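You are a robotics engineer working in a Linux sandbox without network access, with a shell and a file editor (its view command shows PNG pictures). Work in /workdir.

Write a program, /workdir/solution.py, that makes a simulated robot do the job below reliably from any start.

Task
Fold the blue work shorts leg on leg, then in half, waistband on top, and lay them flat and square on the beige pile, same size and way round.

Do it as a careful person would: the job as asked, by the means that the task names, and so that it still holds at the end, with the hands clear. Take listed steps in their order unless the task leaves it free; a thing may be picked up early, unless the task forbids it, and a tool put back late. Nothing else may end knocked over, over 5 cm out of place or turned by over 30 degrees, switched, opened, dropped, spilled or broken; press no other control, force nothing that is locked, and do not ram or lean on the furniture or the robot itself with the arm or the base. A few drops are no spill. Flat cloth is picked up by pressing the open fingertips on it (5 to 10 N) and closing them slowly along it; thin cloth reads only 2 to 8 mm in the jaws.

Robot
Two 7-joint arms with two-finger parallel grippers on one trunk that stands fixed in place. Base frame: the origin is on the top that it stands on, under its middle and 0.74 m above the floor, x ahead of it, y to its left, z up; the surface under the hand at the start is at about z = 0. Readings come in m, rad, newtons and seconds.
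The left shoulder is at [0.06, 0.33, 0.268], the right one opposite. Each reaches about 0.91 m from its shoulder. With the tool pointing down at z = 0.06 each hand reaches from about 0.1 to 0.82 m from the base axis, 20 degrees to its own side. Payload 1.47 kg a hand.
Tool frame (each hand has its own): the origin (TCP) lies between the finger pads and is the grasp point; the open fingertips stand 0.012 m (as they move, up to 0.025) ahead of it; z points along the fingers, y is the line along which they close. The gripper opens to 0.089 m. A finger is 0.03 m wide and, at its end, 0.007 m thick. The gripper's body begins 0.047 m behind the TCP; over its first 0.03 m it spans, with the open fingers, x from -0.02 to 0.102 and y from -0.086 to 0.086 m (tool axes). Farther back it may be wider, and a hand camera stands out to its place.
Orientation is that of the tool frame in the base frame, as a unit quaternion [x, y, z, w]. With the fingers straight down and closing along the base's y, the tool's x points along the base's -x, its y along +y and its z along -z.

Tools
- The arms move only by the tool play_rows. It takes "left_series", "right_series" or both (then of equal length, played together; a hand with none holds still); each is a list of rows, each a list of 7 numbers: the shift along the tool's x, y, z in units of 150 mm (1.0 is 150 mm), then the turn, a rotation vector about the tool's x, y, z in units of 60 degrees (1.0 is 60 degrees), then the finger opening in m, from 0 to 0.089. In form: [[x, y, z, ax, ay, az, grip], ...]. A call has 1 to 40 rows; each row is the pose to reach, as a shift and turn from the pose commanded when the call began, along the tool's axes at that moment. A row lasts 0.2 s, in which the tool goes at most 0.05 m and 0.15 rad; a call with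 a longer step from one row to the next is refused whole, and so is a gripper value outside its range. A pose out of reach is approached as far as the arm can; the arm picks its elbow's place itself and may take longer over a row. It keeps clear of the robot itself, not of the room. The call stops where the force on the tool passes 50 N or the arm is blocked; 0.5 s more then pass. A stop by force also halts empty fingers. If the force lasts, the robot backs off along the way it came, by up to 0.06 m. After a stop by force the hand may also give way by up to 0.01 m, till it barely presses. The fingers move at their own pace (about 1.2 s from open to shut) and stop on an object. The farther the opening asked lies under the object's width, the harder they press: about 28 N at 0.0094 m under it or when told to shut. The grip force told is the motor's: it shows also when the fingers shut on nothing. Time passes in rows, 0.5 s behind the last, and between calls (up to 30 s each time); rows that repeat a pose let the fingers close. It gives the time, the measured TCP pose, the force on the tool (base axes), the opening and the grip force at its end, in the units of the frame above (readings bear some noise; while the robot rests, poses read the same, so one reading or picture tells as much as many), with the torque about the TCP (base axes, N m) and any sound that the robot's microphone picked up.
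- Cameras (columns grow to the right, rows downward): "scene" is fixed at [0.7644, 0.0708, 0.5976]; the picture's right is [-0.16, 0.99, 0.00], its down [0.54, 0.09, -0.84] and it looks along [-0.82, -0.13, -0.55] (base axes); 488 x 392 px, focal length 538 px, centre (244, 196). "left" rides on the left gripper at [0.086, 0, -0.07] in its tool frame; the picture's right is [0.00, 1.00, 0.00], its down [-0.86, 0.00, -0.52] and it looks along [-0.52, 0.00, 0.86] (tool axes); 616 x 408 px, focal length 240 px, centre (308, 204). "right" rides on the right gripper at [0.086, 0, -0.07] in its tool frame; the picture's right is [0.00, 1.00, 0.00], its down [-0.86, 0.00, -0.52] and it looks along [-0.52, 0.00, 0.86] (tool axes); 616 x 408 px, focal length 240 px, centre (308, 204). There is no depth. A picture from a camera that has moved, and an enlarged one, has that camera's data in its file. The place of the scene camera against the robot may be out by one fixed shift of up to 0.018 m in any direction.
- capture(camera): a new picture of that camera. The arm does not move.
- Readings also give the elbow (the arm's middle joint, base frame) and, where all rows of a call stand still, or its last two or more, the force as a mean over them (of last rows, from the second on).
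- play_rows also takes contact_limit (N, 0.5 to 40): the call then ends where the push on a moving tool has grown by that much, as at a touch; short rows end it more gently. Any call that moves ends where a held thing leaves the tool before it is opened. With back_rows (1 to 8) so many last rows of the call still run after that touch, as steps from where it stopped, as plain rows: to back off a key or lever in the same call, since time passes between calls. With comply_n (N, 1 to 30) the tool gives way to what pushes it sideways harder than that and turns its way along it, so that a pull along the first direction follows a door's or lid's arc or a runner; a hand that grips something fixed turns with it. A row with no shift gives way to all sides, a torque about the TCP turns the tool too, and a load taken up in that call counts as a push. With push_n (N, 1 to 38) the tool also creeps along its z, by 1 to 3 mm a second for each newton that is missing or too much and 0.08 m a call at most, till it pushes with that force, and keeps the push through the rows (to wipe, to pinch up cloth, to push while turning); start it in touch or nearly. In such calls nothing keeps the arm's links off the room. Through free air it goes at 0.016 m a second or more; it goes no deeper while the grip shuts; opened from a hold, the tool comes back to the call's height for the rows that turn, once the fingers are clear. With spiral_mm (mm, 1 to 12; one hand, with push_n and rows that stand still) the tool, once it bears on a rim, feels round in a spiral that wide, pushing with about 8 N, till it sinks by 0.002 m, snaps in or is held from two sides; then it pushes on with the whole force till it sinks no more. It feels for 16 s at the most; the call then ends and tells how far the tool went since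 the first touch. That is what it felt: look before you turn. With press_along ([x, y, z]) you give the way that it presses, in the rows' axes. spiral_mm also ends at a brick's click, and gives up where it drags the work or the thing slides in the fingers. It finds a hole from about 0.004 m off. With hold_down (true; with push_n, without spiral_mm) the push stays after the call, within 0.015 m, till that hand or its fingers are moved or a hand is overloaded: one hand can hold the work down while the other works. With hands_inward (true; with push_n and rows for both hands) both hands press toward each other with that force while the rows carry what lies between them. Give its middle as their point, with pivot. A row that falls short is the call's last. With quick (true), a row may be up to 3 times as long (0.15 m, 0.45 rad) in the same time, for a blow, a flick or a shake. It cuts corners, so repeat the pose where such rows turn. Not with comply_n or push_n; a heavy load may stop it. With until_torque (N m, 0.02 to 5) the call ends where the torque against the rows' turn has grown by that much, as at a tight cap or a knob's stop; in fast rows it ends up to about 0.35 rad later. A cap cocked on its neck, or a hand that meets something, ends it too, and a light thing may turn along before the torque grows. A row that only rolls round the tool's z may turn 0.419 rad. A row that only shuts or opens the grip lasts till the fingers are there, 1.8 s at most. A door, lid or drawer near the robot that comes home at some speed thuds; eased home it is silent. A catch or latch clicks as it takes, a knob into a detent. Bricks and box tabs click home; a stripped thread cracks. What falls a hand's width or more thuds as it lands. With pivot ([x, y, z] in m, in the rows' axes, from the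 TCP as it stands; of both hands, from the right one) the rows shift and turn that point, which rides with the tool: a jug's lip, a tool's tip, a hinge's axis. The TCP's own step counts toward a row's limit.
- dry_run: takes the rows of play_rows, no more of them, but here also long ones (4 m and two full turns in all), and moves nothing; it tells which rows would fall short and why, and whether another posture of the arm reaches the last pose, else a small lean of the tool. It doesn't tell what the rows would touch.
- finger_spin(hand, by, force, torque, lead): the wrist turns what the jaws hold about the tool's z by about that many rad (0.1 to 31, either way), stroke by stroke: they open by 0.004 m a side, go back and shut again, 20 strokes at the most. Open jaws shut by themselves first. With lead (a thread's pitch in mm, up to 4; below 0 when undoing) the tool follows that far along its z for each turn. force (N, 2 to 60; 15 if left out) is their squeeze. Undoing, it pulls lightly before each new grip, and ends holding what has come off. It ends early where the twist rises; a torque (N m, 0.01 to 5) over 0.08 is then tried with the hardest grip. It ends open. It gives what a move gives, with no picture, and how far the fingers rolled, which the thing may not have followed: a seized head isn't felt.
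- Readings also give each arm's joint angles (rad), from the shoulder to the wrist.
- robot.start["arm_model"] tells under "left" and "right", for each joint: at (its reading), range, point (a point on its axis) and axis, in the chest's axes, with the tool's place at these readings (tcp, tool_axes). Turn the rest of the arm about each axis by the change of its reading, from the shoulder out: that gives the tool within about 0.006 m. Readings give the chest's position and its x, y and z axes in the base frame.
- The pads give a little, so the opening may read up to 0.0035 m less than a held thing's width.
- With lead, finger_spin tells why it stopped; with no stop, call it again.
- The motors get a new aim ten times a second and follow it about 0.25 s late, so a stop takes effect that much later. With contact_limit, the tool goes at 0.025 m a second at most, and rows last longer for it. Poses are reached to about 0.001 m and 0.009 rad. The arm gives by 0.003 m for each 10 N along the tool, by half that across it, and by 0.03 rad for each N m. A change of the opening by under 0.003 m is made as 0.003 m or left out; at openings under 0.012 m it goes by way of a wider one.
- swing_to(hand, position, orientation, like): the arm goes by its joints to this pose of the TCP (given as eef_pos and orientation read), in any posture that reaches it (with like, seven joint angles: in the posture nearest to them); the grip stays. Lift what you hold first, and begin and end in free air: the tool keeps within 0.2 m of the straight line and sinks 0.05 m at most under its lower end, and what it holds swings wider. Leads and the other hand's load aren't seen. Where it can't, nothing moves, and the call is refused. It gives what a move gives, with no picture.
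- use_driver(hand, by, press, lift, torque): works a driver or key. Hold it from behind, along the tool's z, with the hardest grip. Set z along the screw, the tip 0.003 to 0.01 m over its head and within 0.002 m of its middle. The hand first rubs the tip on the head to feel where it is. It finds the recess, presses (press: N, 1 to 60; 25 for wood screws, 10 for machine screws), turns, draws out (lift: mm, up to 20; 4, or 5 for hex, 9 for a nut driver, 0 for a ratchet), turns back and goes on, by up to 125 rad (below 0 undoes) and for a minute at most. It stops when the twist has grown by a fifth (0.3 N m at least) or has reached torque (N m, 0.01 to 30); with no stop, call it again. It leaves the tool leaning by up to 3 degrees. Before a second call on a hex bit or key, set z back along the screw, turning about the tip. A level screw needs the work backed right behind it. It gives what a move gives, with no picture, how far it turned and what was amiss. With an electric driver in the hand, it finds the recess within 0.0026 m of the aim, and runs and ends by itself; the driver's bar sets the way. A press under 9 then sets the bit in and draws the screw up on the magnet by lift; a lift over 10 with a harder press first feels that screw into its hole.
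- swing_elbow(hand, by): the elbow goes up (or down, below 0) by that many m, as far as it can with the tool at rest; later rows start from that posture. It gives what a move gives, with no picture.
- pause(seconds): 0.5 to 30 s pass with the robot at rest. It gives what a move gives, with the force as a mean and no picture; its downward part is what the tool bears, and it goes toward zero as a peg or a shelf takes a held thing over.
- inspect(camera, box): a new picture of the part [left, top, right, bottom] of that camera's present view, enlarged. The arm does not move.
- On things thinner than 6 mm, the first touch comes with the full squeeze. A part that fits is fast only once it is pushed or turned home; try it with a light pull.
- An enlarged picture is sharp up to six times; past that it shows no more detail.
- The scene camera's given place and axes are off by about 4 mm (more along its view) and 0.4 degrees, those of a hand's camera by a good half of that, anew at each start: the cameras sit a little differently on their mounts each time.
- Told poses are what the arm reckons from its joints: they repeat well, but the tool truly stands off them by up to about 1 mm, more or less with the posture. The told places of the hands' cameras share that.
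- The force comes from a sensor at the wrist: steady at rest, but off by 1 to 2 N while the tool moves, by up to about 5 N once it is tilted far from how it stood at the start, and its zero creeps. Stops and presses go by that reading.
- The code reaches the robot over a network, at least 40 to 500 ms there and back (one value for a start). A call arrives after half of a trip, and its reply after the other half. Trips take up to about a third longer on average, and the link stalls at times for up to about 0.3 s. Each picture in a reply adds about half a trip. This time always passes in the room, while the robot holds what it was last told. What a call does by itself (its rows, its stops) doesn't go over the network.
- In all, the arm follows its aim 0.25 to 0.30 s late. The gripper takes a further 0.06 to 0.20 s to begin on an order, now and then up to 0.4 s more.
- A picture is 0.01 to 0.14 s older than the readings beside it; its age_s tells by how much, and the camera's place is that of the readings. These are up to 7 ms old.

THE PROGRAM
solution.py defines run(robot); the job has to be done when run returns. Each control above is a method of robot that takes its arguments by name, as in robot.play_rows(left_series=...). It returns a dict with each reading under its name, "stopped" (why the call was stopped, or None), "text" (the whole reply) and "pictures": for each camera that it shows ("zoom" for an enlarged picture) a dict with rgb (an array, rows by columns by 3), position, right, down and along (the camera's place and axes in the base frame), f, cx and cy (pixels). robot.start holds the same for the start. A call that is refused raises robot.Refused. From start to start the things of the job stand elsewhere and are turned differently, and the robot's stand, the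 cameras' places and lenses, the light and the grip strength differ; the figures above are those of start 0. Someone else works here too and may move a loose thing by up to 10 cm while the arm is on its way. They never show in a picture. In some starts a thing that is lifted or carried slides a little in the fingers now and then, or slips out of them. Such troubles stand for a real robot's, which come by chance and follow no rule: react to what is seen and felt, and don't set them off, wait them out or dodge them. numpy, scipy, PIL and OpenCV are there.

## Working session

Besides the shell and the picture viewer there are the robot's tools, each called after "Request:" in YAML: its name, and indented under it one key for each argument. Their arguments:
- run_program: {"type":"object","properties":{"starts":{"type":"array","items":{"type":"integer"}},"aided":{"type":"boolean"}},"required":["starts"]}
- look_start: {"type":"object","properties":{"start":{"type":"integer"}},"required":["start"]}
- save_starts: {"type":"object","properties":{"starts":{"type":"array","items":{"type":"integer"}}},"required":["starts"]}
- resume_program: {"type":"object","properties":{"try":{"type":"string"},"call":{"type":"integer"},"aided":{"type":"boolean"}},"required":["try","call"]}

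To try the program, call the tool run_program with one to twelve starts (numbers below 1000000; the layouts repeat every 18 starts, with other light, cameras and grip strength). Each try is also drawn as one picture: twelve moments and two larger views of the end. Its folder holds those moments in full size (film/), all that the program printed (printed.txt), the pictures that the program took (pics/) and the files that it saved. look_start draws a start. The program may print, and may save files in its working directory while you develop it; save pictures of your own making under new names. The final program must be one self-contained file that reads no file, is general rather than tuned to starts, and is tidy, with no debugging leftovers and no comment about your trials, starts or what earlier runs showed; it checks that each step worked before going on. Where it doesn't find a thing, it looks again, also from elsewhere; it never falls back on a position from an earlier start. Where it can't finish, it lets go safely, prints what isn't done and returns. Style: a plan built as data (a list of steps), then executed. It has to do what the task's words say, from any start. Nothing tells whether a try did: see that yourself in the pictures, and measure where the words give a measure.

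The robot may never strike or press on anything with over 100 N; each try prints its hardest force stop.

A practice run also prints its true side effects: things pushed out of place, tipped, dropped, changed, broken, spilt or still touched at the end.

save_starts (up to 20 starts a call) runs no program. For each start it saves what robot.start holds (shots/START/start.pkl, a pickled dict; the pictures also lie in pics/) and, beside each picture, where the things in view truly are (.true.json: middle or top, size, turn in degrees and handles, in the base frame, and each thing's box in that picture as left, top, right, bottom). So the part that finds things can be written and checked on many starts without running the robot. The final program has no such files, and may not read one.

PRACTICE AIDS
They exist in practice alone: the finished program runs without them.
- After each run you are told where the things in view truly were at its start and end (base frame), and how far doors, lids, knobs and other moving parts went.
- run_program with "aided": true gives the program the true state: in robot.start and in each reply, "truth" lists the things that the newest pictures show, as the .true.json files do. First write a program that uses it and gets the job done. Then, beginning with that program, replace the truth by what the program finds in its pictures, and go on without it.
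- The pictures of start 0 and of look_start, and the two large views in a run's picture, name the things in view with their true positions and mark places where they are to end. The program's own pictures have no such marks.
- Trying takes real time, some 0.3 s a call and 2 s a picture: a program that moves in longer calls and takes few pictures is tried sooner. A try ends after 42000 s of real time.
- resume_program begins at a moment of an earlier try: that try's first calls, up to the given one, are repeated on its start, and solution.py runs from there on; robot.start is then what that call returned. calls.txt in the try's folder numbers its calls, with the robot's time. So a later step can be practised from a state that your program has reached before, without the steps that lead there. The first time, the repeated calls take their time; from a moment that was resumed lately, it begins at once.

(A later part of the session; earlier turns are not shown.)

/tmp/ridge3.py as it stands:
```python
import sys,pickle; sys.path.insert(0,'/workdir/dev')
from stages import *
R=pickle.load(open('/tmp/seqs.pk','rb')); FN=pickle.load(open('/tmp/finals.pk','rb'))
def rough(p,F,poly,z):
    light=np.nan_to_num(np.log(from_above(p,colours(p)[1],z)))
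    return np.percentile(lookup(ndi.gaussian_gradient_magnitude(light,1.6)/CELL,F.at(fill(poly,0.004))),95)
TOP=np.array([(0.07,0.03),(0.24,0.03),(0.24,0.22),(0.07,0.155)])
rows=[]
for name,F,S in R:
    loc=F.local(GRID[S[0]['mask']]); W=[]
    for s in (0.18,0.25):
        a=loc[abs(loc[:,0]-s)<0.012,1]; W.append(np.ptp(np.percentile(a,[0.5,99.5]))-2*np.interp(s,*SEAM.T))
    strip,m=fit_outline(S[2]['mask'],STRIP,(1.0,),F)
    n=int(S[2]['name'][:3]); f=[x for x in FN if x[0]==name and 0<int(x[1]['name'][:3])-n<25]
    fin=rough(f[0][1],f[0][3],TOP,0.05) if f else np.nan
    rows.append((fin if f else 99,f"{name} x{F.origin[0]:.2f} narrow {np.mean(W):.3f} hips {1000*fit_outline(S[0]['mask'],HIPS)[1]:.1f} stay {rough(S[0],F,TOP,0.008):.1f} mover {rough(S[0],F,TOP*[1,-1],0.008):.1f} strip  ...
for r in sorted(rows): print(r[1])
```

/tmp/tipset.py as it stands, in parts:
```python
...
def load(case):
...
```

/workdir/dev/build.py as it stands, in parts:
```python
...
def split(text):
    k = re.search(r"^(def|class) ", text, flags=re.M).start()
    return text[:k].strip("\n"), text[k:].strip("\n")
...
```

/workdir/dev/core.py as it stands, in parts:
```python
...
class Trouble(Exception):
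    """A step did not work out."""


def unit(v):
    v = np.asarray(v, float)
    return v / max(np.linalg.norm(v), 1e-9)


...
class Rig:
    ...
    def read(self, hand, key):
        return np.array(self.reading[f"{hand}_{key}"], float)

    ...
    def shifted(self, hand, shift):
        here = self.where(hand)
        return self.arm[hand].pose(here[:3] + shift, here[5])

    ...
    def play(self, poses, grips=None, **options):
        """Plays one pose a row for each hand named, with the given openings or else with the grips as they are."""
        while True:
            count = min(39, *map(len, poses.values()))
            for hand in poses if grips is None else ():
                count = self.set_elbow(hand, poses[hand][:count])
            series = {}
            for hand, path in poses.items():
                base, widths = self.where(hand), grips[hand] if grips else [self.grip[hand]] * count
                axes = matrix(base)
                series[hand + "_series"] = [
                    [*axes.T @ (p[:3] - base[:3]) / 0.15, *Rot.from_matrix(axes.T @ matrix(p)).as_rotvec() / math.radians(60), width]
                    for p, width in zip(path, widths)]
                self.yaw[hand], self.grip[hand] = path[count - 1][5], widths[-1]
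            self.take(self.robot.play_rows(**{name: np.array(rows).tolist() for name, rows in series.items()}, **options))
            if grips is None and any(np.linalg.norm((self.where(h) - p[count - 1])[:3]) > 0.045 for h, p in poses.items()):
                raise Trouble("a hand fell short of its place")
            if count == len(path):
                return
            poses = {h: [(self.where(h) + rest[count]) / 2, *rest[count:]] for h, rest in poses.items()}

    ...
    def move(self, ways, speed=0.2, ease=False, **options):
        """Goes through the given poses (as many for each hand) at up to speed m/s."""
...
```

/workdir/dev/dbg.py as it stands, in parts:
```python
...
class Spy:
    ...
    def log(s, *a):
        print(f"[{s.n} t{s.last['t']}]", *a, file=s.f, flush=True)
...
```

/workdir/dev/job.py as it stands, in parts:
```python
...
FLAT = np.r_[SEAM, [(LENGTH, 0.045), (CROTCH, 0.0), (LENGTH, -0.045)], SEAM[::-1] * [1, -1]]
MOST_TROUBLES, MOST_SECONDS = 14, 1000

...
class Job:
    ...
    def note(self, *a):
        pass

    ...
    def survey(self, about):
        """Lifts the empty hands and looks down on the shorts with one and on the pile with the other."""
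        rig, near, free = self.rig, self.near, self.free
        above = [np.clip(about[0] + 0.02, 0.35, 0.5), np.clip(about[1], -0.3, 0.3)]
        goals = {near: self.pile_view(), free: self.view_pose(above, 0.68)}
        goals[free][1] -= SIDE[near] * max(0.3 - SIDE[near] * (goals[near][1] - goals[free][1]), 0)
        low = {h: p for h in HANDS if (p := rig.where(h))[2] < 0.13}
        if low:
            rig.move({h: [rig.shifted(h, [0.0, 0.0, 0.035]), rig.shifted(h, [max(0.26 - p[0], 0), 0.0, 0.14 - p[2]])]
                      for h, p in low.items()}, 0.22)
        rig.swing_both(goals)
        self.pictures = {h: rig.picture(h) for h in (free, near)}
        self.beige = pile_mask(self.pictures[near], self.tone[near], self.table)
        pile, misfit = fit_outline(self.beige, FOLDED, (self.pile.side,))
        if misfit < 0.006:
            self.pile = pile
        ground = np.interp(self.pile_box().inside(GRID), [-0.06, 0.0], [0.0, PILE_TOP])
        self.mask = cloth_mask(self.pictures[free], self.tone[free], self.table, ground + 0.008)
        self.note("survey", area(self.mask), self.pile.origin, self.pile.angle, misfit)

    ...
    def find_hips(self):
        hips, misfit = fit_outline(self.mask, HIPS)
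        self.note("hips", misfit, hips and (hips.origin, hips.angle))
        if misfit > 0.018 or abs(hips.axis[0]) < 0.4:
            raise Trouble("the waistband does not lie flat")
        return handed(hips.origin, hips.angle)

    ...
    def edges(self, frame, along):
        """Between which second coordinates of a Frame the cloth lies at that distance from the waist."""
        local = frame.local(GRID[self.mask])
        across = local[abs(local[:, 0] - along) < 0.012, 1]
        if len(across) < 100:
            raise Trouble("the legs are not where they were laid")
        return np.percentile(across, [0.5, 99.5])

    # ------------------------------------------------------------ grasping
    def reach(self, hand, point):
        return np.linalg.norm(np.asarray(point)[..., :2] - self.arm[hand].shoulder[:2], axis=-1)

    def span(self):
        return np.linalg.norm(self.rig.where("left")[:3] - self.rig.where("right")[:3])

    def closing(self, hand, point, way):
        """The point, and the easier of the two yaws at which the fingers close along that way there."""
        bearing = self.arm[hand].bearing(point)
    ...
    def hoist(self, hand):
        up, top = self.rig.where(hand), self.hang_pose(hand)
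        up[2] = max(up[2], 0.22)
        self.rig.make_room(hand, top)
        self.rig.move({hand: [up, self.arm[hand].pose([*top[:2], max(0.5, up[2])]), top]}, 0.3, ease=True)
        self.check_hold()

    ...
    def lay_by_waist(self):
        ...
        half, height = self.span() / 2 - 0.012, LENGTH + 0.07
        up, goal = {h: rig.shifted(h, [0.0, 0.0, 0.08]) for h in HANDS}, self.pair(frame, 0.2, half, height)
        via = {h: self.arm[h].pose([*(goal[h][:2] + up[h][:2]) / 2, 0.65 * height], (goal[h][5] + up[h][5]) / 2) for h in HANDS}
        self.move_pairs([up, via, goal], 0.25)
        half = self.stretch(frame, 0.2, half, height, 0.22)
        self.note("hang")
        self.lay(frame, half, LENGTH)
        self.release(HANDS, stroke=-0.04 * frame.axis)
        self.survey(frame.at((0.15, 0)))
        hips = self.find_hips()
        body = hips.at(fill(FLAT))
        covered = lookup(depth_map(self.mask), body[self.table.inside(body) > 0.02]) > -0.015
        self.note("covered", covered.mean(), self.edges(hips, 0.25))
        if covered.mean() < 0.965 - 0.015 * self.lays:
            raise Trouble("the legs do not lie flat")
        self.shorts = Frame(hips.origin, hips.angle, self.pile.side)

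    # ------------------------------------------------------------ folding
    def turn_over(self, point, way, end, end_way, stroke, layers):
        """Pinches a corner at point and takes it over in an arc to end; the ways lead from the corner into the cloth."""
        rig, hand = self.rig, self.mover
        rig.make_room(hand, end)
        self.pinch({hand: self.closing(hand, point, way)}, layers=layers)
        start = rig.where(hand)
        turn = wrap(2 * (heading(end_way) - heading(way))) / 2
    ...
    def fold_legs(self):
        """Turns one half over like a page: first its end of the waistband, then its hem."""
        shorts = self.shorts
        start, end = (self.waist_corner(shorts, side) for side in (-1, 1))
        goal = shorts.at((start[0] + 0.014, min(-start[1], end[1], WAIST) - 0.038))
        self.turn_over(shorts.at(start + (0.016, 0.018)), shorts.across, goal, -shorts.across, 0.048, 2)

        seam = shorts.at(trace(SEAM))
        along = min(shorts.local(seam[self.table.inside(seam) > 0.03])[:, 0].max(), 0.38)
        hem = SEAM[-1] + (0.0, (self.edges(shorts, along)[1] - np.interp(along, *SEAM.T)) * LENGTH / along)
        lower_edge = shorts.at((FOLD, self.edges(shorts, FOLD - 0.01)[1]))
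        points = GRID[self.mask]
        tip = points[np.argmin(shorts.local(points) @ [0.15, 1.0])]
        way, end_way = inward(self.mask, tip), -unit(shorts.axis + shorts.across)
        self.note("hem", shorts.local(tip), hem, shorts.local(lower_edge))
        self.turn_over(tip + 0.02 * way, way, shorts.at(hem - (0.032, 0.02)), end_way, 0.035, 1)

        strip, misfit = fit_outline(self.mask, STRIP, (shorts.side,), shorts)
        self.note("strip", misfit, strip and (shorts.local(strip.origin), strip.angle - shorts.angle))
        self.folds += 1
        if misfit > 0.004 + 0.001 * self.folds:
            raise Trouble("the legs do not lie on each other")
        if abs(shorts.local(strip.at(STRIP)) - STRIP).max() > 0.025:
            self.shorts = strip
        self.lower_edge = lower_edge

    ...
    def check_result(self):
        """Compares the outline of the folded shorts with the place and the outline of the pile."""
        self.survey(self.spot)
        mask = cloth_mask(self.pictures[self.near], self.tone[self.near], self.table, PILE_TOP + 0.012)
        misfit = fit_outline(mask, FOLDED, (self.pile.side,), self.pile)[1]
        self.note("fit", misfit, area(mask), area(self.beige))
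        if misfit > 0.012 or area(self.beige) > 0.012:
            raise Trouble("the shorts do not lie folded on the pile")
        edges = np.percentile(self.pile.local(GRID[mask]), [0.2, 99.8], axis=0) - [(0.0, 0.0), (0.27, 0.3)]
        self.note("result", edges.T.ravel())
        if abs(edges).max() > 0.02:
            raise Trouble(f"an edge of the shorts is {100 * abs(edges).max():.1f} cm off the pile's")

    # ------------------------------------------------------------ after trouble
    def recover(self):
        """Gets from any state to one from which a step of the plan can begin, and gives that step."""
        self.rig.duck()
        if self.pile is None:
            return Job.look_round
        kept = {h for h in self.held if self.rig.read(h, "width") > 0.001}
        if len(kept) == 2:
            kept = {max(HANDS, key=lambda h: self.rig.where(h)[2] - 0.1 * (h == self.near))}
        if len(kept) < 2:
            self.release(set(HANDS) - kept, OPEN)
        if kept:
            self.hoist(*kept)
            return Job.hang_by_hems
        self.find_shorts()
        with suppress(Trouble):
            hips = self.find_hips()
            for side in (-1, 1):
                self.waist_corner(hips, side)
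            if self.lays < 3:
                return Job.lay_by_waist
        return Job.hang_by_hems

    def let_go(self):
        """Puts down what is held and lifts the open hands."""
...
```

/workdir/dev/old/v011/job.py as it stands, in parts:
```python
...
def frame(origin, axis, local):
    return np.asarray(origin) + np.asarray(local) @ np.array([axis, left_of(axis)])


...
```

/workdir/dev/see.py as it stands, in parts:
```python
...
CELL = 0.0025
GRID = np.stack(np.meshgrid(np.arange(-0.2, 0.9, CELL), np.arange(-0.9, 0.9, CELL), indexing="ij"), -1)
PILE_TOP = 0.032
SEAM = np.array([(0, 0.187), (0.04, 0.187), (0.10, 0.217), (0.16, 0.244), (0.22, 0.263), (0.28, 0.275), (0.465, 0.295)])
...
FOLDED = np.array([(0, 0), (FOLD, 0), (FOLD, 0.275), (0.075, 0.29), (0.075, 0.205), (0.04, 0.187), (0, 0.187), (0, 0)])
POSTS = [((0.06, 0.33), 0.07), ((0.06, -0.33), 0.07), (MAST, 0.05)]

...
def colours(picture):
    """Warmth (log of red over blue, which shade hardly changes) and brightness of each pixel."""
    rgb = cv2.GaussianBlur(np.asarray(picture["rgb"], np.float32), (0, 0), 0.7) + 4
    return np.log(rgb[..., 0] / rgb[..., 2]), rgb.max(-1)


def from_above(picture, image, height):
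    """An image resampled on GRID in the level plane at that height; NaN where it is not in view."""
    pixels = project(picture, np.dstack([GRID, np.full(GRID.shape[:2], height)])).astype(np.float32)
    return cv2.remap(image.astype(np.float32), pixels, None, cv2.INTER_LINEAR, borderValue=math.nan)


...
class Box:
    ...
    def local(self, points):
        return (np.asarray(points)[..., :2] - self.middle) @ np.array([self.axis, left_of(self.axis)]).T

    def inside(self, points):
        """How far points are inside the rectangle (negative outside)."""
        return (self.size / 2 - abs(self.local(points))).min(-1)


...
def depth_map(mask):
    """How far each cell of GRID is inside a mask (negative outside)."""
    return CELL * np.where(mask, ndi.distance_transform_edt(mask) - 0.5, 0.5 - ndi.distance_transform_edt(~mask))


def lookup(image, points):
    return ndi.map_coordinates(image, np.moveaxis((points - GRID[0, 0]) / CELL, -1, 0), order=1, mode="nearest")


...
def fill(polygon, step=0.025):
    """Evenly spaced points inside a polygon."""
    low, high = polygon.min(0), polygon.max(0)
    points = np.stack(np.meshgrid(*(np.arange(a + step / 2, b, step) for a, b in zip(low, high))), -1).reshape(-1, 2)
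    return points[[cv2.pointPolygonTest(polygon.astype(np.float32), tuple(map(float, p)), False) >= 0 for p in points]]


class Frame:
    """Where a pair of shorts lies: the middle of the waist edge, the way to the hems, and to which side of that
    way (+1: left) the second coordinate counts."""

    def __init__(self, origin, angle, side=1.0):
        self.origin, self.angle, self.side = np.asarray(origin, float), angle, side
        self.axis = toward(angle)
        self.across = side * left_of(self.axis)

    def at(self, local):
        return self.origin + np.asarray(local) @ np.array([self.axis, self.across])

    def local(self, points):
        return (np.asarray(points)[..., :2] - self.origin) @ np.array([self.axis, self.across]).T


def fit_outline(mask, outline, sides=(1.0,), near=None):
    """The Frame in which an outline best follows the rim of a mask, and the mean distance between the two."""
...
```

```bash
cd /workdir && time python3 /tmp/ridge3.py; for d in runs/021_*; do echo $d; cat $d/printed.txt | head -40; done
```

```text
019_start211 x0.16 narrow -0.006 hips 2.0 stay 2.4 mover 2.2 strip 2.6 m 4.2 final 3.0
021_start369 x0.25 narrow -0.008 hips 3.5 stay 2.6 mover 2.1 strip 4.5 m 2.2 final 3.3
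021_start372 x0.25 narrow -0.017 hips 2.8 stay 3.3 mover 3.5 strip 2.8 m 3.1 final 3.3
016_start164 x0.22 narrow -0.019 hips 2.9 stay 5.3 mover 6.4 strip 10.3 m 2.2 final 3.9
018_start169 x0.16 narrow -0.018 hips 2.0 stay 6.5 mover 4.7 strip 3.5 m 2.1 final 3.9
018_start198 x0.63 narrow -0.006 hips 3.8 stay 4.1 mover 2.4 strip 6.4 m 1.5 final 4.0
018_start206 x0.17 narrow -0.003 hips 4.3 stay 2.6 mover 2.7 strip 3.4 m 7.2 final 4.2
020_start228 x0.22 narrow -0.017 hips 2.5 stay 11.8 mover 8.1 strip 5.2 m 3.7 final 4.4
021_start368 x0.23 narrow -0.013 hips 3.0 stay 3.0 mover 2.3 strip 4.2 m 2.4 final 4.4
016_start162 x0.60 narrow -0.009 hips 4.3 stay 3.9 mover 2.4 strip 9.7 m 3.5 final 4.8
019_start208 x0.23 narrow -0.016 hips 2.1 stay 8.3 mover 2.4 strip 4.1 m 2.3 final 4.8
016_start165 x0.18 narrow -0.013 hips 2.3 stay 2.7 mover 3.5 strip 16.0 m 2.4 final 5.1
019_start187 x0.16 narrow -0.017 hips 3.7 stay 2.7 mover 2.9 strip 6.0 m 2.3 final 5.4
020_start230 x0.21 narrow -0.019 hips 3.0 stay 10.6 mover 9.2 strip 11.0 m 2.2 final 5.5
016_start178 x0.20 narrow -0.008 hips 1.7 stay 5.7 mover 3.5 strip 10.1 m 3.3 final 5.7
021_start365 x0.24 narrow -0.025 hips 3.0 stay 6.6 mover 12.9 strip 8.0 m 1.8 final 5.7
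021_start361 x0.21 narrow -0.012 hips 2.0 stay 14.1 mover 4.7 strip 13.5 m 2.5 final 6.3
016_start166 x0.24 narrow -0.017 hips 2.1 stay 9.2 mover 10.5 strip 10.7 m 2.6 final 6.6
021_start366 x0.22 narrow -0.020 hips 2.7 stay 7.2 mover 11.1 strip 9.4 m 2.7 final 8.4
021_start376 x0.18 narrow -0.028 hips 5.1 stay 6.5 mover 11.2 strip 9.0 m 3.5 final 8.4
021_start377 x0.27 narrow -0.017 hips 3.6 stay 4.9 mover 5.2 strip 17.6 m 2.0 final 8.6
021_start370 x0.22 narrow -0.044 hips 8.1 stay 5.9 mover 2.8 strip 14.8 m 3.2 final 8.8
020_start233 x0.25 narrow -0.012 hips 2.5 stay 6.5 mover 3.8 strip 13.2 m 2.9 final 10.3
018_start203 x0.21 narrow -0.020 hips 2.7 stay 9.7 mover 6.6 strip 14.0 m 4.5 final 10.5
021_start366 x0.21 narrow -0.026 hips 3.7 stay 10.4 mover 2.4 strip 11.8 m 4.2 final 11.2
020_start231 x0.24 narrow -0.016 hips 3.6 stay 23.0 mover 3.6 strip 16.9 m 2.7 final 12.1
021_start367 x0.21 narrow -0.016 hips 2.5 stay 10.7 mover 13.9 strip 15.9 m 2.8 final 13.2
018_start204 x0.18 narrow -0.010 hips 2.9 stay 3.5 mover 6.5 strip 20.1 m 6.4 final 14.8
019_start191 x0.16 narrow -0.022 hips 2.9 stay 6.7 mover 15.4 strip 24.0 m 4.7 final 18.2
018_start204 x0.18 narrow -0.008 hips 2.1 stay 6.3 mover 7.7 strip 26.0 m 8.2 final nan
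018_start209 x0.18 narrow -0.018 hips 2.2 stay 10.6 mover 11.8 strip 23.2 m 17.1 final nan
019_start187 x0.16 narrow -0.023 hips 3.2 stay 4.7 mover 5.5 strip 27.4 m 6.0 final nan
019_start207 x0.18 narrow -0.013 hips 2.0 stay 7.7 mover 11.1 strip 33.2 m 5.5 final nan
020_start217 x0.17 narrow -0.009 hips 2.1 stay 3.2 mover 5.3 strip 11.4 m 5.9 final nan
021_start362 x0.20 narrow -0.016 hips 2.4 stay 9.8 mover 7.5 strip 8.2 m 2.3 final nan
021_start366 x0.24 narrow -0.015 hips 9.5 stay 9.5 mover 3.5 strip 3.8 m 7.4 final nan
021_start368 x0.24 narrow -0.059 hips 8.9 stay 4.6 mover 8.4 strip 10.0 m 9.1 final nan
runs/021_start360
0 s: find the pile and the shorts
12 s: unfold the shorts in the air
63 s: spread them with the waistband flat
90 s: lay them flat by the waistband
trouble: the legs do not lie flat
133 s: lay them flat by the waistband
169 s: fold leg on leg
trouble: a hand fell short of its place
trouble: a hand fell short of its place
trouble: a hand fell short of its place
trouble: a hand fell short of its place
trouble: a hand fell short of its place
trouble: a hand fell short of its place
trouble: a hand fell short of its place
trouble: a hand fell short of its place
trouble: a hand fell short of its place
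trouble: a hand fell short of its place
trouble: a hand fell short of its place
trouble: a hand fell short of its place
trouble: a hand fell short of its place
trouble: a hand fell short of its place
Not done: fold leg on leg; fold them in half and lay them on the pile; check that they lie square on the pile
runs/021_start361
0 s: find the pile and the shorts
11 s: unfold the shorts in the air
62 s: spread them with the waistband flat
89 s: lay them flat by the waistband
128 s: fold leg on leg
172 s: fold them in half and lay them on the pile
196 s: check that they lie square on the pile
Done: the shorts lie folded on the pile.
runs/021_start362
0 s: find the pile and the shorts
12 s: unfold the shorts in the air
66 s: spread them with the waistband flat
96 s: lay them flat by the waistband
139 s: fold leg on leg
198 s: fold them in half and lay them on the pile
runs/021_start365
0 s: find the pile and the shorts
17 s: unfold the shorts in the air
99 s: spread them with the waistband flat
134 s: lay them flat by the waistband
180 s: fold leg on leg
233 s: fold them in half and lay them on the pile
263 s: check that they lie square on the pile
Done: the shorts lie folded on the pile.
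runs/021_start366
0 s: find the pile and the shorts
16 s: unfold the shorts in the air
72 s: spread them with the waistband flat
99 s: lay them flat by the waistband
141 s: fold leg on leg
195 s: fold them in half and lay them on the pile
223 s: check that they lie square on the pile
trouble: an edge of the shorts is 2.1 cm off the pile's
232 s: unfold the shorts in the air
trouble: a hand fell short of its place
253 s: unfold the shorts in the air
288 s: spread them with the waistband flat
trouble: the waistband does not lie flat
319 s: unfold the shorts in the air
350 s: spread them with the waistband flat
376 s: lay them flat by the waistband
416 s: fold leg on leg
trouble: the legs do not lie on each other
467 s: unfold the shorts in the air
502 s: spread them with the waistband flat
527 s: lay them flat by the waistband
565 s: fold leg on leg
610 s: fold them in half and lay them on the pile
637 s: check that they lie square on the pile
Done: the shorts lie folded on the pile.
runs/021_start367
0 s: find the pile and the shorts
15 s: unfold the shorts in the air
75 s: spread them with the waistband flat
104 s: lay them flat by the waistband
149 s: fold leg on leg
199 s: fold them in half and lay them on the pile
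230 s: check that they lie square on the pile
Done: the shorts lie folded on the pile.
runs/021_start368
0 s: find the pile and the shorts
17 s: unfold the shorts in the air
76 s: spread them with the waistband flat
106 s: lay them flat by the waistband
156 s: fold leg on leg
trouble: the legs do not lie on each other
205 s: unfold the shorts in the air
238 s: spread them with the waistband flat
trouble: the waistband does not lie flat
267 s: unfold the shorts in the air
299 s: spread them with the waistband flat
329 s: lay them flat by the waistband
377 s: fold leg on leg
422 s: fold them in half and lay them on the pile
452 s: check that they lie square on the pile
Done: the shorts lie folded on the pile.
runs/021_start369
0 s: find the pile and the shorts
14 s: unfold the shorts in the air
73 s: spread them with the waistband flat
101 s: lay them flat by the waistband
trouble: the legs do not lie flat
149 s: lay them flat by the waistband
192 s: fold leg on leg
241 s: fold them in half and lay them on the pile
272 s: check that they lie square on the pile
Done: the shorts lie folded on the pile.
runs/021_start370
0 s: find the pile and the shorts
15 s: unfold the shorts in the air
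71 s: spread them with the waistband flat
103 s: lay them flat by the waistband
145 s: fold leg on leg
189 s: fold them in half and lay them on the pile
214 s: check that they lie square on the pile
Done: the shorts lie folded on the pile.
runs/021_start372
0 s: find the pile and the shorts
17 s: unfold the shorts in the air
78 s: spread them with the waistband flat
118 s: lay them flat by the waistband
168 s: fold leg on leg
219 s: fold them in half and lay them on the pile
250 s: check that they lie square on the pile
Done: the shorts lie folded on the pile.
runs/021_start376
0 s: find the pile and the shorts
11 s: unfold the shorts in the air
62 s: spread them with the waistband flat
trouble: the waistband does not lie flat
91 s: unfold the shorts in the air
146 s: spread them with the waistband flat
171 s: lay them flat by the waistband
211 s: fold leg on leg
265 s: fold them in half and lay them on the pile
292 s: check that they lie square on the pile
Done: the shorts lie folded on the pile.
runs/021_start377
0 s: find the pile and the shorts
16 s: unfold the shorts in the air
73 s: spread them with the waistband flat
100 s: lay them flat by the waistband
142 s: fold leg on leg
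192 s: fold them in half and lay them on the pile
219 s: check that they lie square on the pile
Done: the shorts lie folded on the pile.
real	0m8.599s
user	0m8.128s
sys	0m0.802s
```

```bash
cd /workdir && python3 dev/fin.py 021 && cat /tmp/names.py | head -30
```

```text
360 s [ 0.091 -0.023] w [-0.051 -0.322] size [-0.114 -0.271]
361 s [0.005 0.003] w [ 0.    -0.019] size [-0.002 -0.02 ]
362 s [0.077 0.071] w [-0.051 -0.303] size [-0.006 -0.252]
365 s [ 0.002 -0.011] w [ 0.008 -0.017] size [-0.013 -0.025]
366 s [ 0.003 -0.005] w [ 0.002 -0.018] size [-0.009 -0.02 ]
367 s [ 0.001 -0.01 ] w [ 0.012 -0.008] size [-0.01 -0.02]
368 s [ 0.005 -0.003] w [ 0.006 -0.019] size [-0.009 -0.026]
369 s [ 0.001 -0.009] w [ 0.001 -0.006] size [-0.009 -0.007]
370 s [0.01 0.  ] w [-0.014 -0.009] size [-0.01   0.005]
372 s [-0.    -0.003] w [-0.003 -0.021] size [-0.002 -0.019]
376 s [0.004 0.008] w [-0.004 -0.02 ] size [ 0.004 -0.016]
377 s [ 0.004 -0.01 ] w [ 0.01  -0.018] size [-0.014 -0.027]
import ast,builtins,sys,symtable
src=open('/workdir/solution.py').read()
sys.path.insert(0,'/workdir'); import solution as S
def walk(t):
    for s in t.get_symbols():
        if s.is_global() and s.is_referenced() and not hasattr(S,s.get_name()) and not hasattr(builtins,s.get_name()): print('undefined',s.get_name(),t.get_name())
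        if t.get_type()=='function' and s.is_local() and s.is_assigned() and not s.is_referenced() and s.get_name()!='_' and not any(s.get_name() in c.get_identifiers() for c in t.get_children()): print('unused',s.get_name(),t.get_name())
    for c in t.get_children(): walk(c)
walk(symtable.symtable(src,'s','exec'))
import re
for n in re.findall(r'^\s*def (\w+)',src,flags=re.M)+re.findall(r'^([A-Z_]+) =',src,flags=re.M):
    if len(re.findall(r'\b'+n+r'\b',src))<2: print('lonely',n)
print(max(map(len,src.split('\n'))))
```

View /tmp/m.png

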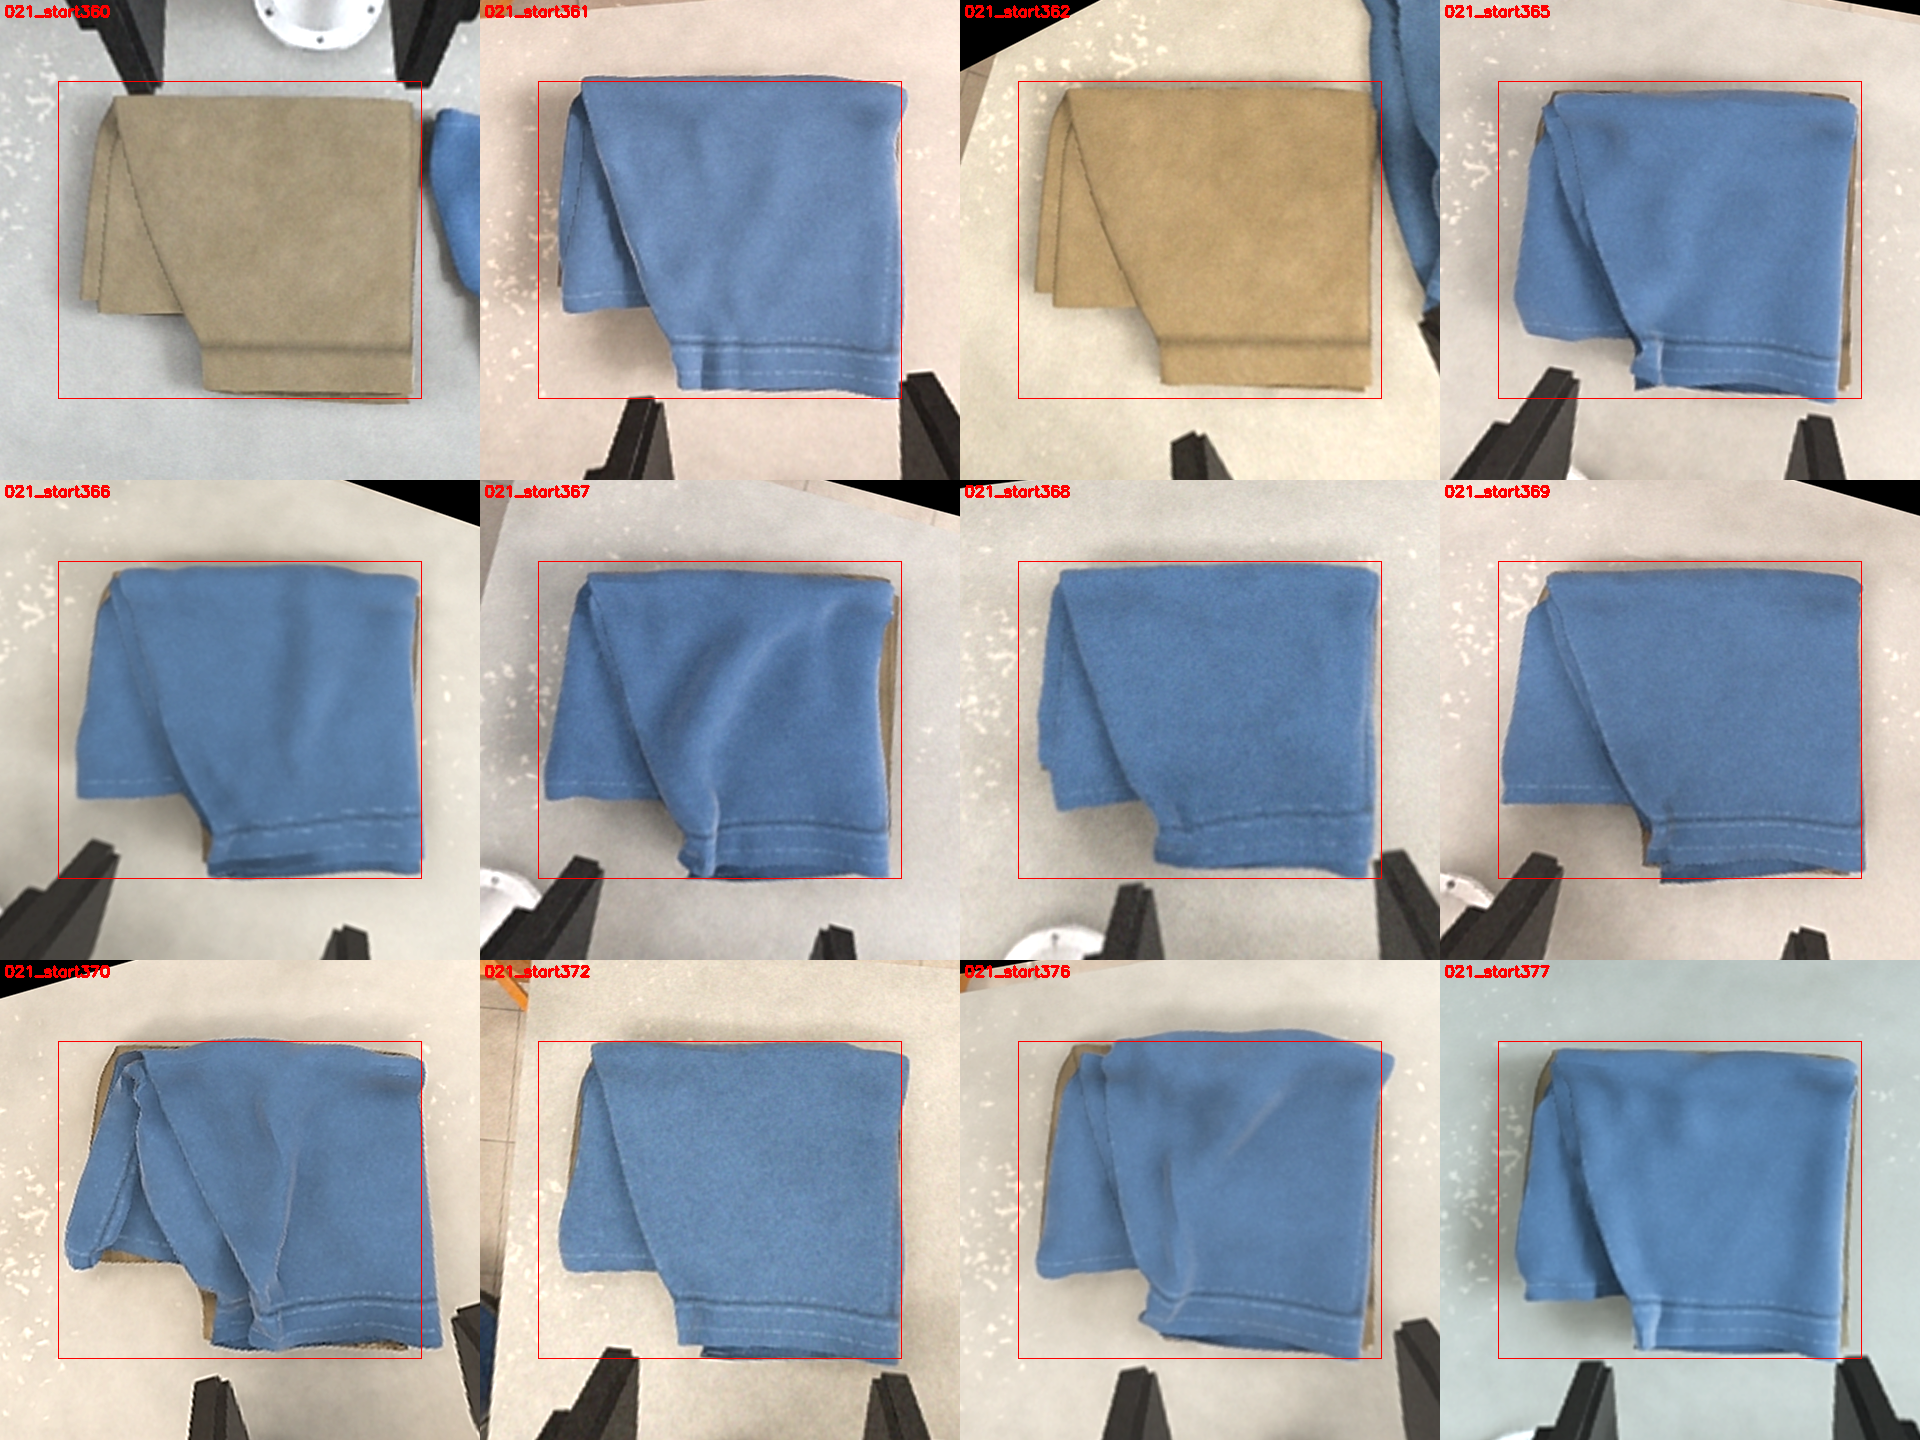

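```bash
cd /workdir && ls runs/021_start370 && cat > /tmp/fin4.py <<'E'
import sys,pickle; sys.path.insert(0,'/workdir/dev')
from stages import *
FN=pickle.load(open('/tmp/finals.pk','rb'))
print([type(x) for x in FN[0]], FN[0][1].keys())
def rough(p,F,poly,z,mask):
    light=np.nan_to_num(np.log(from_above(p,colours(p)[1],z)))
    P=F.at(fill(poly,0.004)); P=P[lookup(depth_map(mask),P)>0.015]
    return np.percentile(lookup(ndi.gaussian_gradient_magnitude(light,1.6)/CELL,P),95)
TOP=np.array([(0.07,0.03),(0.24,0.03),(0.24,0.22),(0.07,0.155)])
TOP2=np.array([(0.06,0.025),(0.24,0.025),(0.24,0.235),(0.16,0.215),(0.06,0.165)])
rows=[]
for f in FN:
    name,p,mask,F=f[:4]
    if not isinstance(mask,np.ndarray): print(type(mask)); break
    m=fit_outline(mask,FOLDED,(1.0,),F)[1]
    e=np.percentile(F.local(GRID[mask]),[0.2,99.8],axis=0)
    rows.append((rough(p,F,TOP,0.05,mask),f"{name} {p['name']} misfit {1000*m:.1f} size {e[1]-e[0]} rough {rough(p,F,TOP,0.05,mask):.1f} {rough(p,F,TOP,0.044,mask):.1f} big {rough(p,F,TOP2,0.044,mask):.1f}"))
for r in sorted(rows): print(r[1])
E
python3 /tmp/fin4.py
```

```text
calls.txt
film
film.png
pics
printed.txt
solution.py
[<class 'str'>, <class 'dict'>, <class 'numpy.ndarray'>, <class 'see.Frame'>, <class 'numpy.float64'>] dict_keys(['position', 'right', 'down', 'along', 'f', 'cx', 'cy', 'age_s', 'rgb', 'name'])
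019_start211 214_left misfit 6.0 size [0.283 0.29 ] rough 3.0 3.0 big 3.0
021_start369 165_left misfit 4.6 size [0.269 0.31 ] rough 3.3 3.2 big 3.9
021_start372 136_left misfit 3.3 size [0.276 0.296] rough 3.3 3.3 big 3.5
016_start164 122_left misfit 5.3 size [0.271 0.317] rough 3.9 3.6 big 5.8
018_start169 148_left misfit 3.5 size [0.271 0.291] rough 3.9 3.8 big 3.8
018_start198 122_right misfit 4.7 size [0.286 0.298] rough 4.0 3.8 big 3.9
018_start206 178_left misfit 7.6 size [0.273 0.311] rough 4.2 4.2 big 4.4
020_start228 238_left misfit 4.7 size [0.261 0.302] rough 4.4 4.1 big 5.1
021_start368 269_left misfit 3.5 size [0.268 0.291] rough 4.4 4.3 big 4.4
016_start162 123_right misfit 5.2 size [0.28  0.316] rough 4.8 4.6 big 5.5
019_start208 134_left misfit 3.9 size [0.274 0.301] rough 4.8 4.6 big 5.1
016_start165 137_left misfit 6.9 size [0.27  0.329] rough 5.1 4.7 big 6.1
019_start187 240_left misfit 5.6 size [0.274 0.303] rough 5.4 5.3 big 5.7
020_start230 135_left misfit 3.9 size [0.269 0.302] rough 5.5 5.6 big 6.1
016_start178 123_left misfit 5.9 size [0.275 0.31 ] rough 5.7 5.7 big 6.1
021_start365 150_left misfit 5.0 size [0.264 0.29 ] rough 5.7 5.6 big 6.2
021_start361 121_left misfit 4.7 size [0.275 0.297] rough 6.3 6.2 big 6.2
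016_start166 130_left misfit 5.1 size [0.262 0.313] rough 6.6 6.3 big 10.0
021_start366 376_left misfit 3.0 size [0.27  0.297] rough 8.4 8.3 big 8.1
021_start376 161_left misfit 5.1 size [0.28  0.298] rough 8.4 8.4 big 9.2
021_start377 138_left misfit 5.0 size [0.264 0.29 ] rough 8.6 8.2 big 8.8
021_start370 132_left misfit 4.9 size [0.267 0.319] rough 8.8 8.6 big 11.8
020_start233 203_left misfit 3.9 size [0.276 0.29 ] rough 10.3 10.3 big 10.1
018_start203 133_left misfit 6.6 size [0.287 0.279] rough 10.5 10.6 big 11.9
021_start366 138_left misfit 6.1 size [0.273 0.276] rough 11.2 11.1 big 10.7
020_start231 140_left misfit 3.4 size [0.272 0.289] rough 12.1 12.0 big 12.2
021_start367 141_left misfit 3.4 size [0.268 0.296] rough 13.2 13.0 big 13.6
018_start204 253_left misfit 9.0 size [0.29  0.315] rough 14.8 14.6 big 14.9
019_start191 141_left misfit 5.5 size [0.289 0.282] rough 18.2 18.2 big 17.0
```

```bash
cd /workdir && python3 - <<'E'
import re
def sub(path, old, new):
    s=open(path).read(); assert s.count(old)==1,(old,s.count(old)); open(path,'w').write(s.replace(old,new))
C,S,J='dev/core.py','dev/see.py','dev/job.py'
sub(C,'''    """A step did not work out."""

''','''    """A step did not work out."""


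class Short(Trouble):
    """A hand could not go all the way, though it met nothing."""

''')
sub(C,'raise Trouble("a hand fell short of its place")','raise Short("a hand fell short of its place")')
sub(S,'''POSTS = [''','''THIGH = np.array([(0.06, 0.025), (0.24, 0.025), (0.24, 0.235), (0.16, 0.215), (0.06, 0.165)])
POSTS = [''')
sub(S,'''class Frame:
''','''def roughness(picture, mask, points, height):
    """How steeply the shading changes (per m) where it does so most among points well inside a mask."""
    light = np.nan_to_num(np.log(from_above(picture, colours(picture)[1], height)))
    slopes = lookup(ndi.gaussian_gradient_magnitude(light, 1.6) / CELL, points)
    return np.percentile(slopes * (lookup(depth_map(mask), points) > 0.015), 95)


class Frame:
''')
sub(J,'MOST_TROUBLES, MOST_SECONDS = 14, 1000','MOST_TROUBLES, FUSSY_SECONDS, MOST_SECONDS = 18, 560, 1100')
sub(J,'''        if low:
            rig.move({h: [rig.shifted(h, [0.0, 0.0, 0.035]), rig.shifted(h, [max(0.26 - p[0], 0), 0.0, 0.14 - p[2]])]
                      for h, p in low.items()}, 0.22)
''','''        if low:
            with suppress(Short):
                rig.move({h: [rig.shifted(h, [out * max(0.26 - p[0], 0), 0.0, up]) for out, up in ((0.4, 0.035), (1.0, 0.14 - p[2]))]
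                          for h, p in low.items()}, 0.22)
''')
sub(J,'''        up[2] = max(up[2], 0.22)
''','''        up[[0, 2]] = np.maximum(up[[0, 2]], (0.26, 0.22))
''')
sub(J,'''    # ------------------------------------------------------------ grasping
''','''    def check_smooth(self, hand, mask, frame, height, limit):
        """While there is time to do better, ridges over the thigh count as trouble."""
        self.note("rough", roughness(self.pictures[hand], mask, frame.at(fill(THIGH, 0.004)), height), limit)
        if self.rig.reading["t"] < FUSSY_SECONDS:
            if roughness(self.pictures[hand], mask, frame.at(fill(THIGH, 0.004)), height) > limit:
                raise Trouble("the cloth lies in ridges")

    # ------------------------------------------------------------ grasping
''')
sub(J,'''        self.survey(frame.at((0.15, 0)))
        hips = self.find_hips()
        body = hips.at(fill(FLAT))
        covered = lookup(depth_map(self.mask), body[self.table.inside(body) > 0.02]) > -0.015
        self.note("covered", covered.mean(), self.edges(hips, 0.25))
        if covered.mean() < 0.965 - 0.015 * self.lays:
            raise Trouble("the legs do not lie flat")
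        self.shorts = Frame(hips.origin, hips.angle, self.pile.side)
''','''        self.survey(frame.at((0.15, 0)))
        self.check_flat()

    def check_flat(self):
        """The shorts have to cover their whole outline, at full width and without ridges; later tries may do a little less."""
        hips = self.find_hips()
        body = hips.at(fill(FLAT))
        covered = lookup(depth_map(self.mask), body[self.table.inside(body) > 0.02]) > -0.015
        missing = np.mean([2 * np.interp(along, *SEAM.T) - np.ptp(self.edges(hips, along)) for along in (0.18, 0.25)])
        self.note("covered", covered.mean(), missing)
        if covered.mean() < 0.965 - 0.015 * self.lays or missing > 0.016 + 0.006 * self.lays:
            raise Trouble("the legs do not lie flat")
        for side in (-1.0, 1.0):
            self.check_smooth(self.free, self.mask, Frame(hips.origin, hips.angle, side), 0.008, 9 + 3 * self.lays)
        self.shorts = Frame(hips.origin, hips.angle, self.pile.side)
''')
sub(J,'''            raise Trouble("the legs do not lie on each other")
''','''            raise Trouble("the legs do not lie on each other")
        self.check_smooth(self.free, self.mask, strip, 0.014, 17 + 3 * self.folds)
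''')
sub(J,'''        misfit = fit_outline(mask, FOLDED, (self.pile.side,), self.pile)[1]
''','''        folded, misfit = fit_outline(mask, FOLDED, (self.pile.side,), self.pile)
''')
sub(J,'''        edges = np.percentile(self.pile.local(GRID[mask]), [0.2, 99.8], axis=0) - [(0.0, 0.0), (0.27, 0.3)]
        self.note("result", edges.T.ravel())
        if abs(edges).max() > 0.02:
            raise Trouble(f"an edge of the shorts is {100 * abs(edges).max():.1f} cm off the pile's")
''','''        edges = np.percentile(self.pile.local(GRID[mask]), [0.2, 99.8], axis=0) - [(0.0, 0.0), (0.272, 0.305)]
        off = abs(np.r_[edges, np.diff(edges, axis=0)]).max()
        self.note("result", edges.T.ravel())
        print(f"size and edges are within {100 * off:.1f} cm of the pile's")
        if off > (0.02 if self.rig.reading["t"] < FUSSY_SECONDS else 0.025):
            raise Trouble("the shorts do not match the pile")
        self.check_smooth(self.near, mask, folded, PILE_TOP + 0.012, 9.5 + 1.5 * self.folds)
''')
sub(J,'''        if kept:
            self.hoist(*kept)
            return Job.hang_by_hems
''','''        if kept:
            with suppress(Short):
                self.hoist(*kept)
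                return Job.hang_by_hems
            self.let_go()
''')
sub(J,'if self.lays < 3:','if self.lays < 4:')
E
grep -n "survey\|find_shorts" dev/job.py; cat dev/exp.py | head -80
```

```text
85:    def survey(self, about):
104:        self.note("survey", area(self.mask), self.pile.origin, self.pile.angle, misfit)
106:    def find_shorts(self):
108:            self.survey(self.spot + shift)
217:            self.find_shorts()
429:        self.survey(frame.at((0.2, 0)))
455:        self.survey(frame.at((0.15, 0)))
492:        self.survey(self.shorts.at((0.15, 0)))
553:        self.survey(self.spot)
583:        self.find_shorts()
import job as J
from job import *
from dbg import *
import glob, time
RESUME = None
exec(open("/workdir/dev/variants.py").read())
TAGS = dict(look_round="round", hang_by_hems="hang", spread_by_hems="wide", lay_by_waist="waist", fold_legs="legs", fold_onto_pile="pile", check_result="pile", recover="recover")
def note(self, *a):
    spy = self.rig.robot
    if a[0] == "==": spy.tag = TAGS.get(a[1], a[1])
    spy.log(*a)
    if a[0] == "hang": self.rig.picture("scene")
    if a[0] == "survey" and getattr(spy, "n", None):
        d = {k: v for k, v in self.__dict__.items() if k not in ("rig", "arm", "pictures")}
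        d["rig"] = {k: v for k, v in self.rig.__dict__.items() if k != "robot"}
        pickle.dump(d, open(f"state{spy.n:03d}.pk", "wb"))
Job.note = note
def load(spy, run, call):
    d = pickle.load(open(f"/workdir/runs/{run}/state{call:03d}.pk", "rb"))
    job, rig = Job.__new__(Job), Rig.__new__(Rig)
    rig.__dict__.update(d.pop("rig")); rig.robot = spy
    job.__dict__.update(loose_corner=None); job.__dict__.update(d); job.rig, job.arm = rig, rig.arm
    spy.n, spy.last = call, rig.reading
    return job
KEEP = {}
_check = Job.check_result
def check_result(self):
    _check(self)
    if not PAT or not hasattr(self.rig.robot, "n"): return
    try:
        rig, h = self.rig, self.near
        rig.robot.tag = "pat"; rig.grip[h] = 0.07
        for w in (0.06, 0.225):
            p, yaw = self.closing(h, self.pile.at((FOLD - 0.025, w)), self.pile.across)
            rig.move({h: [self.arm[h].pose([*p, 0.15], yaw, True), self.arm[h].pose([*p, 0.085], yaw, True)]}, 0.2)
            rig.play({h: [rig.where(h)] * 8}, {h: [0.07] * 8}, push_n=8)
            rig.move({h: [self.arm[h].pose([*p, 0.13], yaw, True)]}, 0.1)
        self.survey(self.spot)
    except Exception: self.note(traceback.format_exc())
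J.PLAN[-1] = (J.PLAN[-1][0], check_result)
def run(robot, dry=False):
    if dry != "mock" and "t" not in robot.start: robot.start["t"] = 0
    spy = robot if dry == "mock" else Spy(robot)
    J.MOST_SECONDS = LIMIT; t0 = time.time()
    try:
        for f in sorted(glob.glob(f"/workdir/dev/queue/{START}_*.py")) if dry != "mock" else ():
            try: os.rename(f, f + ".done")
            except OSError: continue
            text = open(f + ".done").read(); spy.log("trial", f, time.ctime(), "\n" + text)
            exec(text, dict(globals(), spy=spy)); break
        else: J.run(spy)
    except Exception: spy.log(traceback.format_exc()); print(traceback.format_exc())
    spy.log("end", time.ctime(), time.time() - t0, spy.truth)
```

```bash
cd /workdir && head -c 600 runs/021_start366/calls.txt; echo; awk 'NR>=66 && NR<=100' runs/021_start366/calls.txt | cut -c1-260
```

```text
1 2.0 s play_rows
2 5.6 s swing_to
3 9.8 s swing_to
4 13.2 s swing_to
5 13.2 s capture
6 13.3 s capture
7 15.6 s swing_to
8 17.6 s swing_to
9 18.6 s play_rows
10 19.7 s play_rows
11 23.5 s play_rows
12 27.7 s play_rows
13 29.1 s swing_elbow
14 30.7 s play_rows
15 31.9 s swing_elbow
16 33.5 s play_rows
17 33.5 s capture
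18 34.9 s swing_elbow
19 36.3 s play_rows
20 36.3 s capture
21 38.2 s play_rows
22 38.3 s capture
23 41.0 s play_rows
24 46.6 s play_rows
25 47.9 s swing_elbow
26 52.0 s play_rows
27 53.5 s swing_elbow
28 54.9 s play_rows
29 57.0 s play_rows
30 58.7 s play_rows
31 58.8 s capture
66 131.5 s play_rows
67 132.6 s swing_elbow
68 133.8 s play_rows
69 135.5 s play_rows
70 138.2 s swing_to
71 141.3 s swing_to
72 141.3 s capture
73 141.4 s capture
74 144.6 s play_rows
75 146.7 s play_rows
76 154.9 s play_rows
77 158.9 s play_rows
78 161.4 s play_rows
79 162.7 s play_rows
80 163.9 s play_rows
81 166.3 s swing_to
82 166.3 s capture
83 166.4 s capture
84 168.4 s swing_to
85 171.3 s play_rows
86 172.5 s play_rows
87 180.7 s play_rows
88 187.1 s play_rows
89 188.7 s play_rows
90 189.8 s play_rows
91 191.0 s play_rows
92 192.7 s swing_to
93 195.1 s swing_to
94 195.1 s capture
95 195.2 s capture
96 196.8 s swing_elbow
97 198.8 s play_rows
98 200.0 s play_rows
99 206.3 s play_rows
100 209.6 s play_rows
```

```bash
cd /workdir && awk 'NR>=104 && NR<=140' runs/021_start366/calls.txt | cut -c1-260 | paste -sd' '; ls runs/021_start366/pics | awk 'NR>=132 && NR<=166' | grep png | paste -sd' '; ls runs/021_start366/pics/*.png | sed -n 133,165p | xargs -n1 basename | paste -sd' '
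python3 - <<'E'
import json,glob
for f in sorted(glob.glob('/workdir/runs/021_start366/pics/*.json')):
    n=int(f.split('/')[-1][:3])
    if 136<=n<=165:
        p=json.load(open(f)); print(f.split('/')[-1],[round(x,2) for x in p['position']],[round(x,2) for x in p['along']])
E
```

```text
104 219.9 s swing_elbow 105 221.4 s play_rows 106 222.8 s play_rows 107 223.8 s play_rows 108 226.9 s swing_to 109 230.0 s swing_to 110 230.1 s capture 111 230.2 s capture 112 232.1 s play_rows 113 232.2 s capture 114 232.2 s capture 115 235.0 s swing_to 116 237.8 s swing_to 117 240.0 s play_rows 118 241.1 s play_rows 119 245.7 s play_rows 120 247.1 s play_rows 121 247.9 s play_rows 122 252.8 s play_rows 123 255.0 s play_rows 124 255.1 s capture 125 256.4 s swing_elbow 126 257.8 s play_rows 127 257.9 s capture 128 259.2 s play_rows 129 259.2 s capture 130 261.5 s play_rows 131 264.5 s play_rows 132 268.7 s play_rows 133 270.1 s swing_elbow 134 271.7 s play_rows 135 273.8 s play_rows 136 275.8 s play_rows 137 275.9 s capture 138 278.2 s play_rows 139 278.2 s capture 140 279.9 s play_rows


137_right.json [0.4, -0.29, 0.68] [-0.26, 0.0, -0.97]
138_left.json [0.42, 0.09, 0.47] [-0.32, 0.0, -0.95]
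141_right.json [0.4, -0.29, 0.68] [-0.26, -0.0, -0.97]
142_left.json [0.42, 0.09, 0.47] [-0.32, 0.0, -0.95]
153_left.json [0.63, 0.06, 0.27] [-0.0, -0.98, 0.22]
156_left.json [0.38, 0.06, 0.27] [0.0, -0.98, 0.22]
159_left.json [0.45, 0.02, 0.22] [-0.0, -0.95, 0.32]basename: missing operand
Try 'basename --help' for more information.
```

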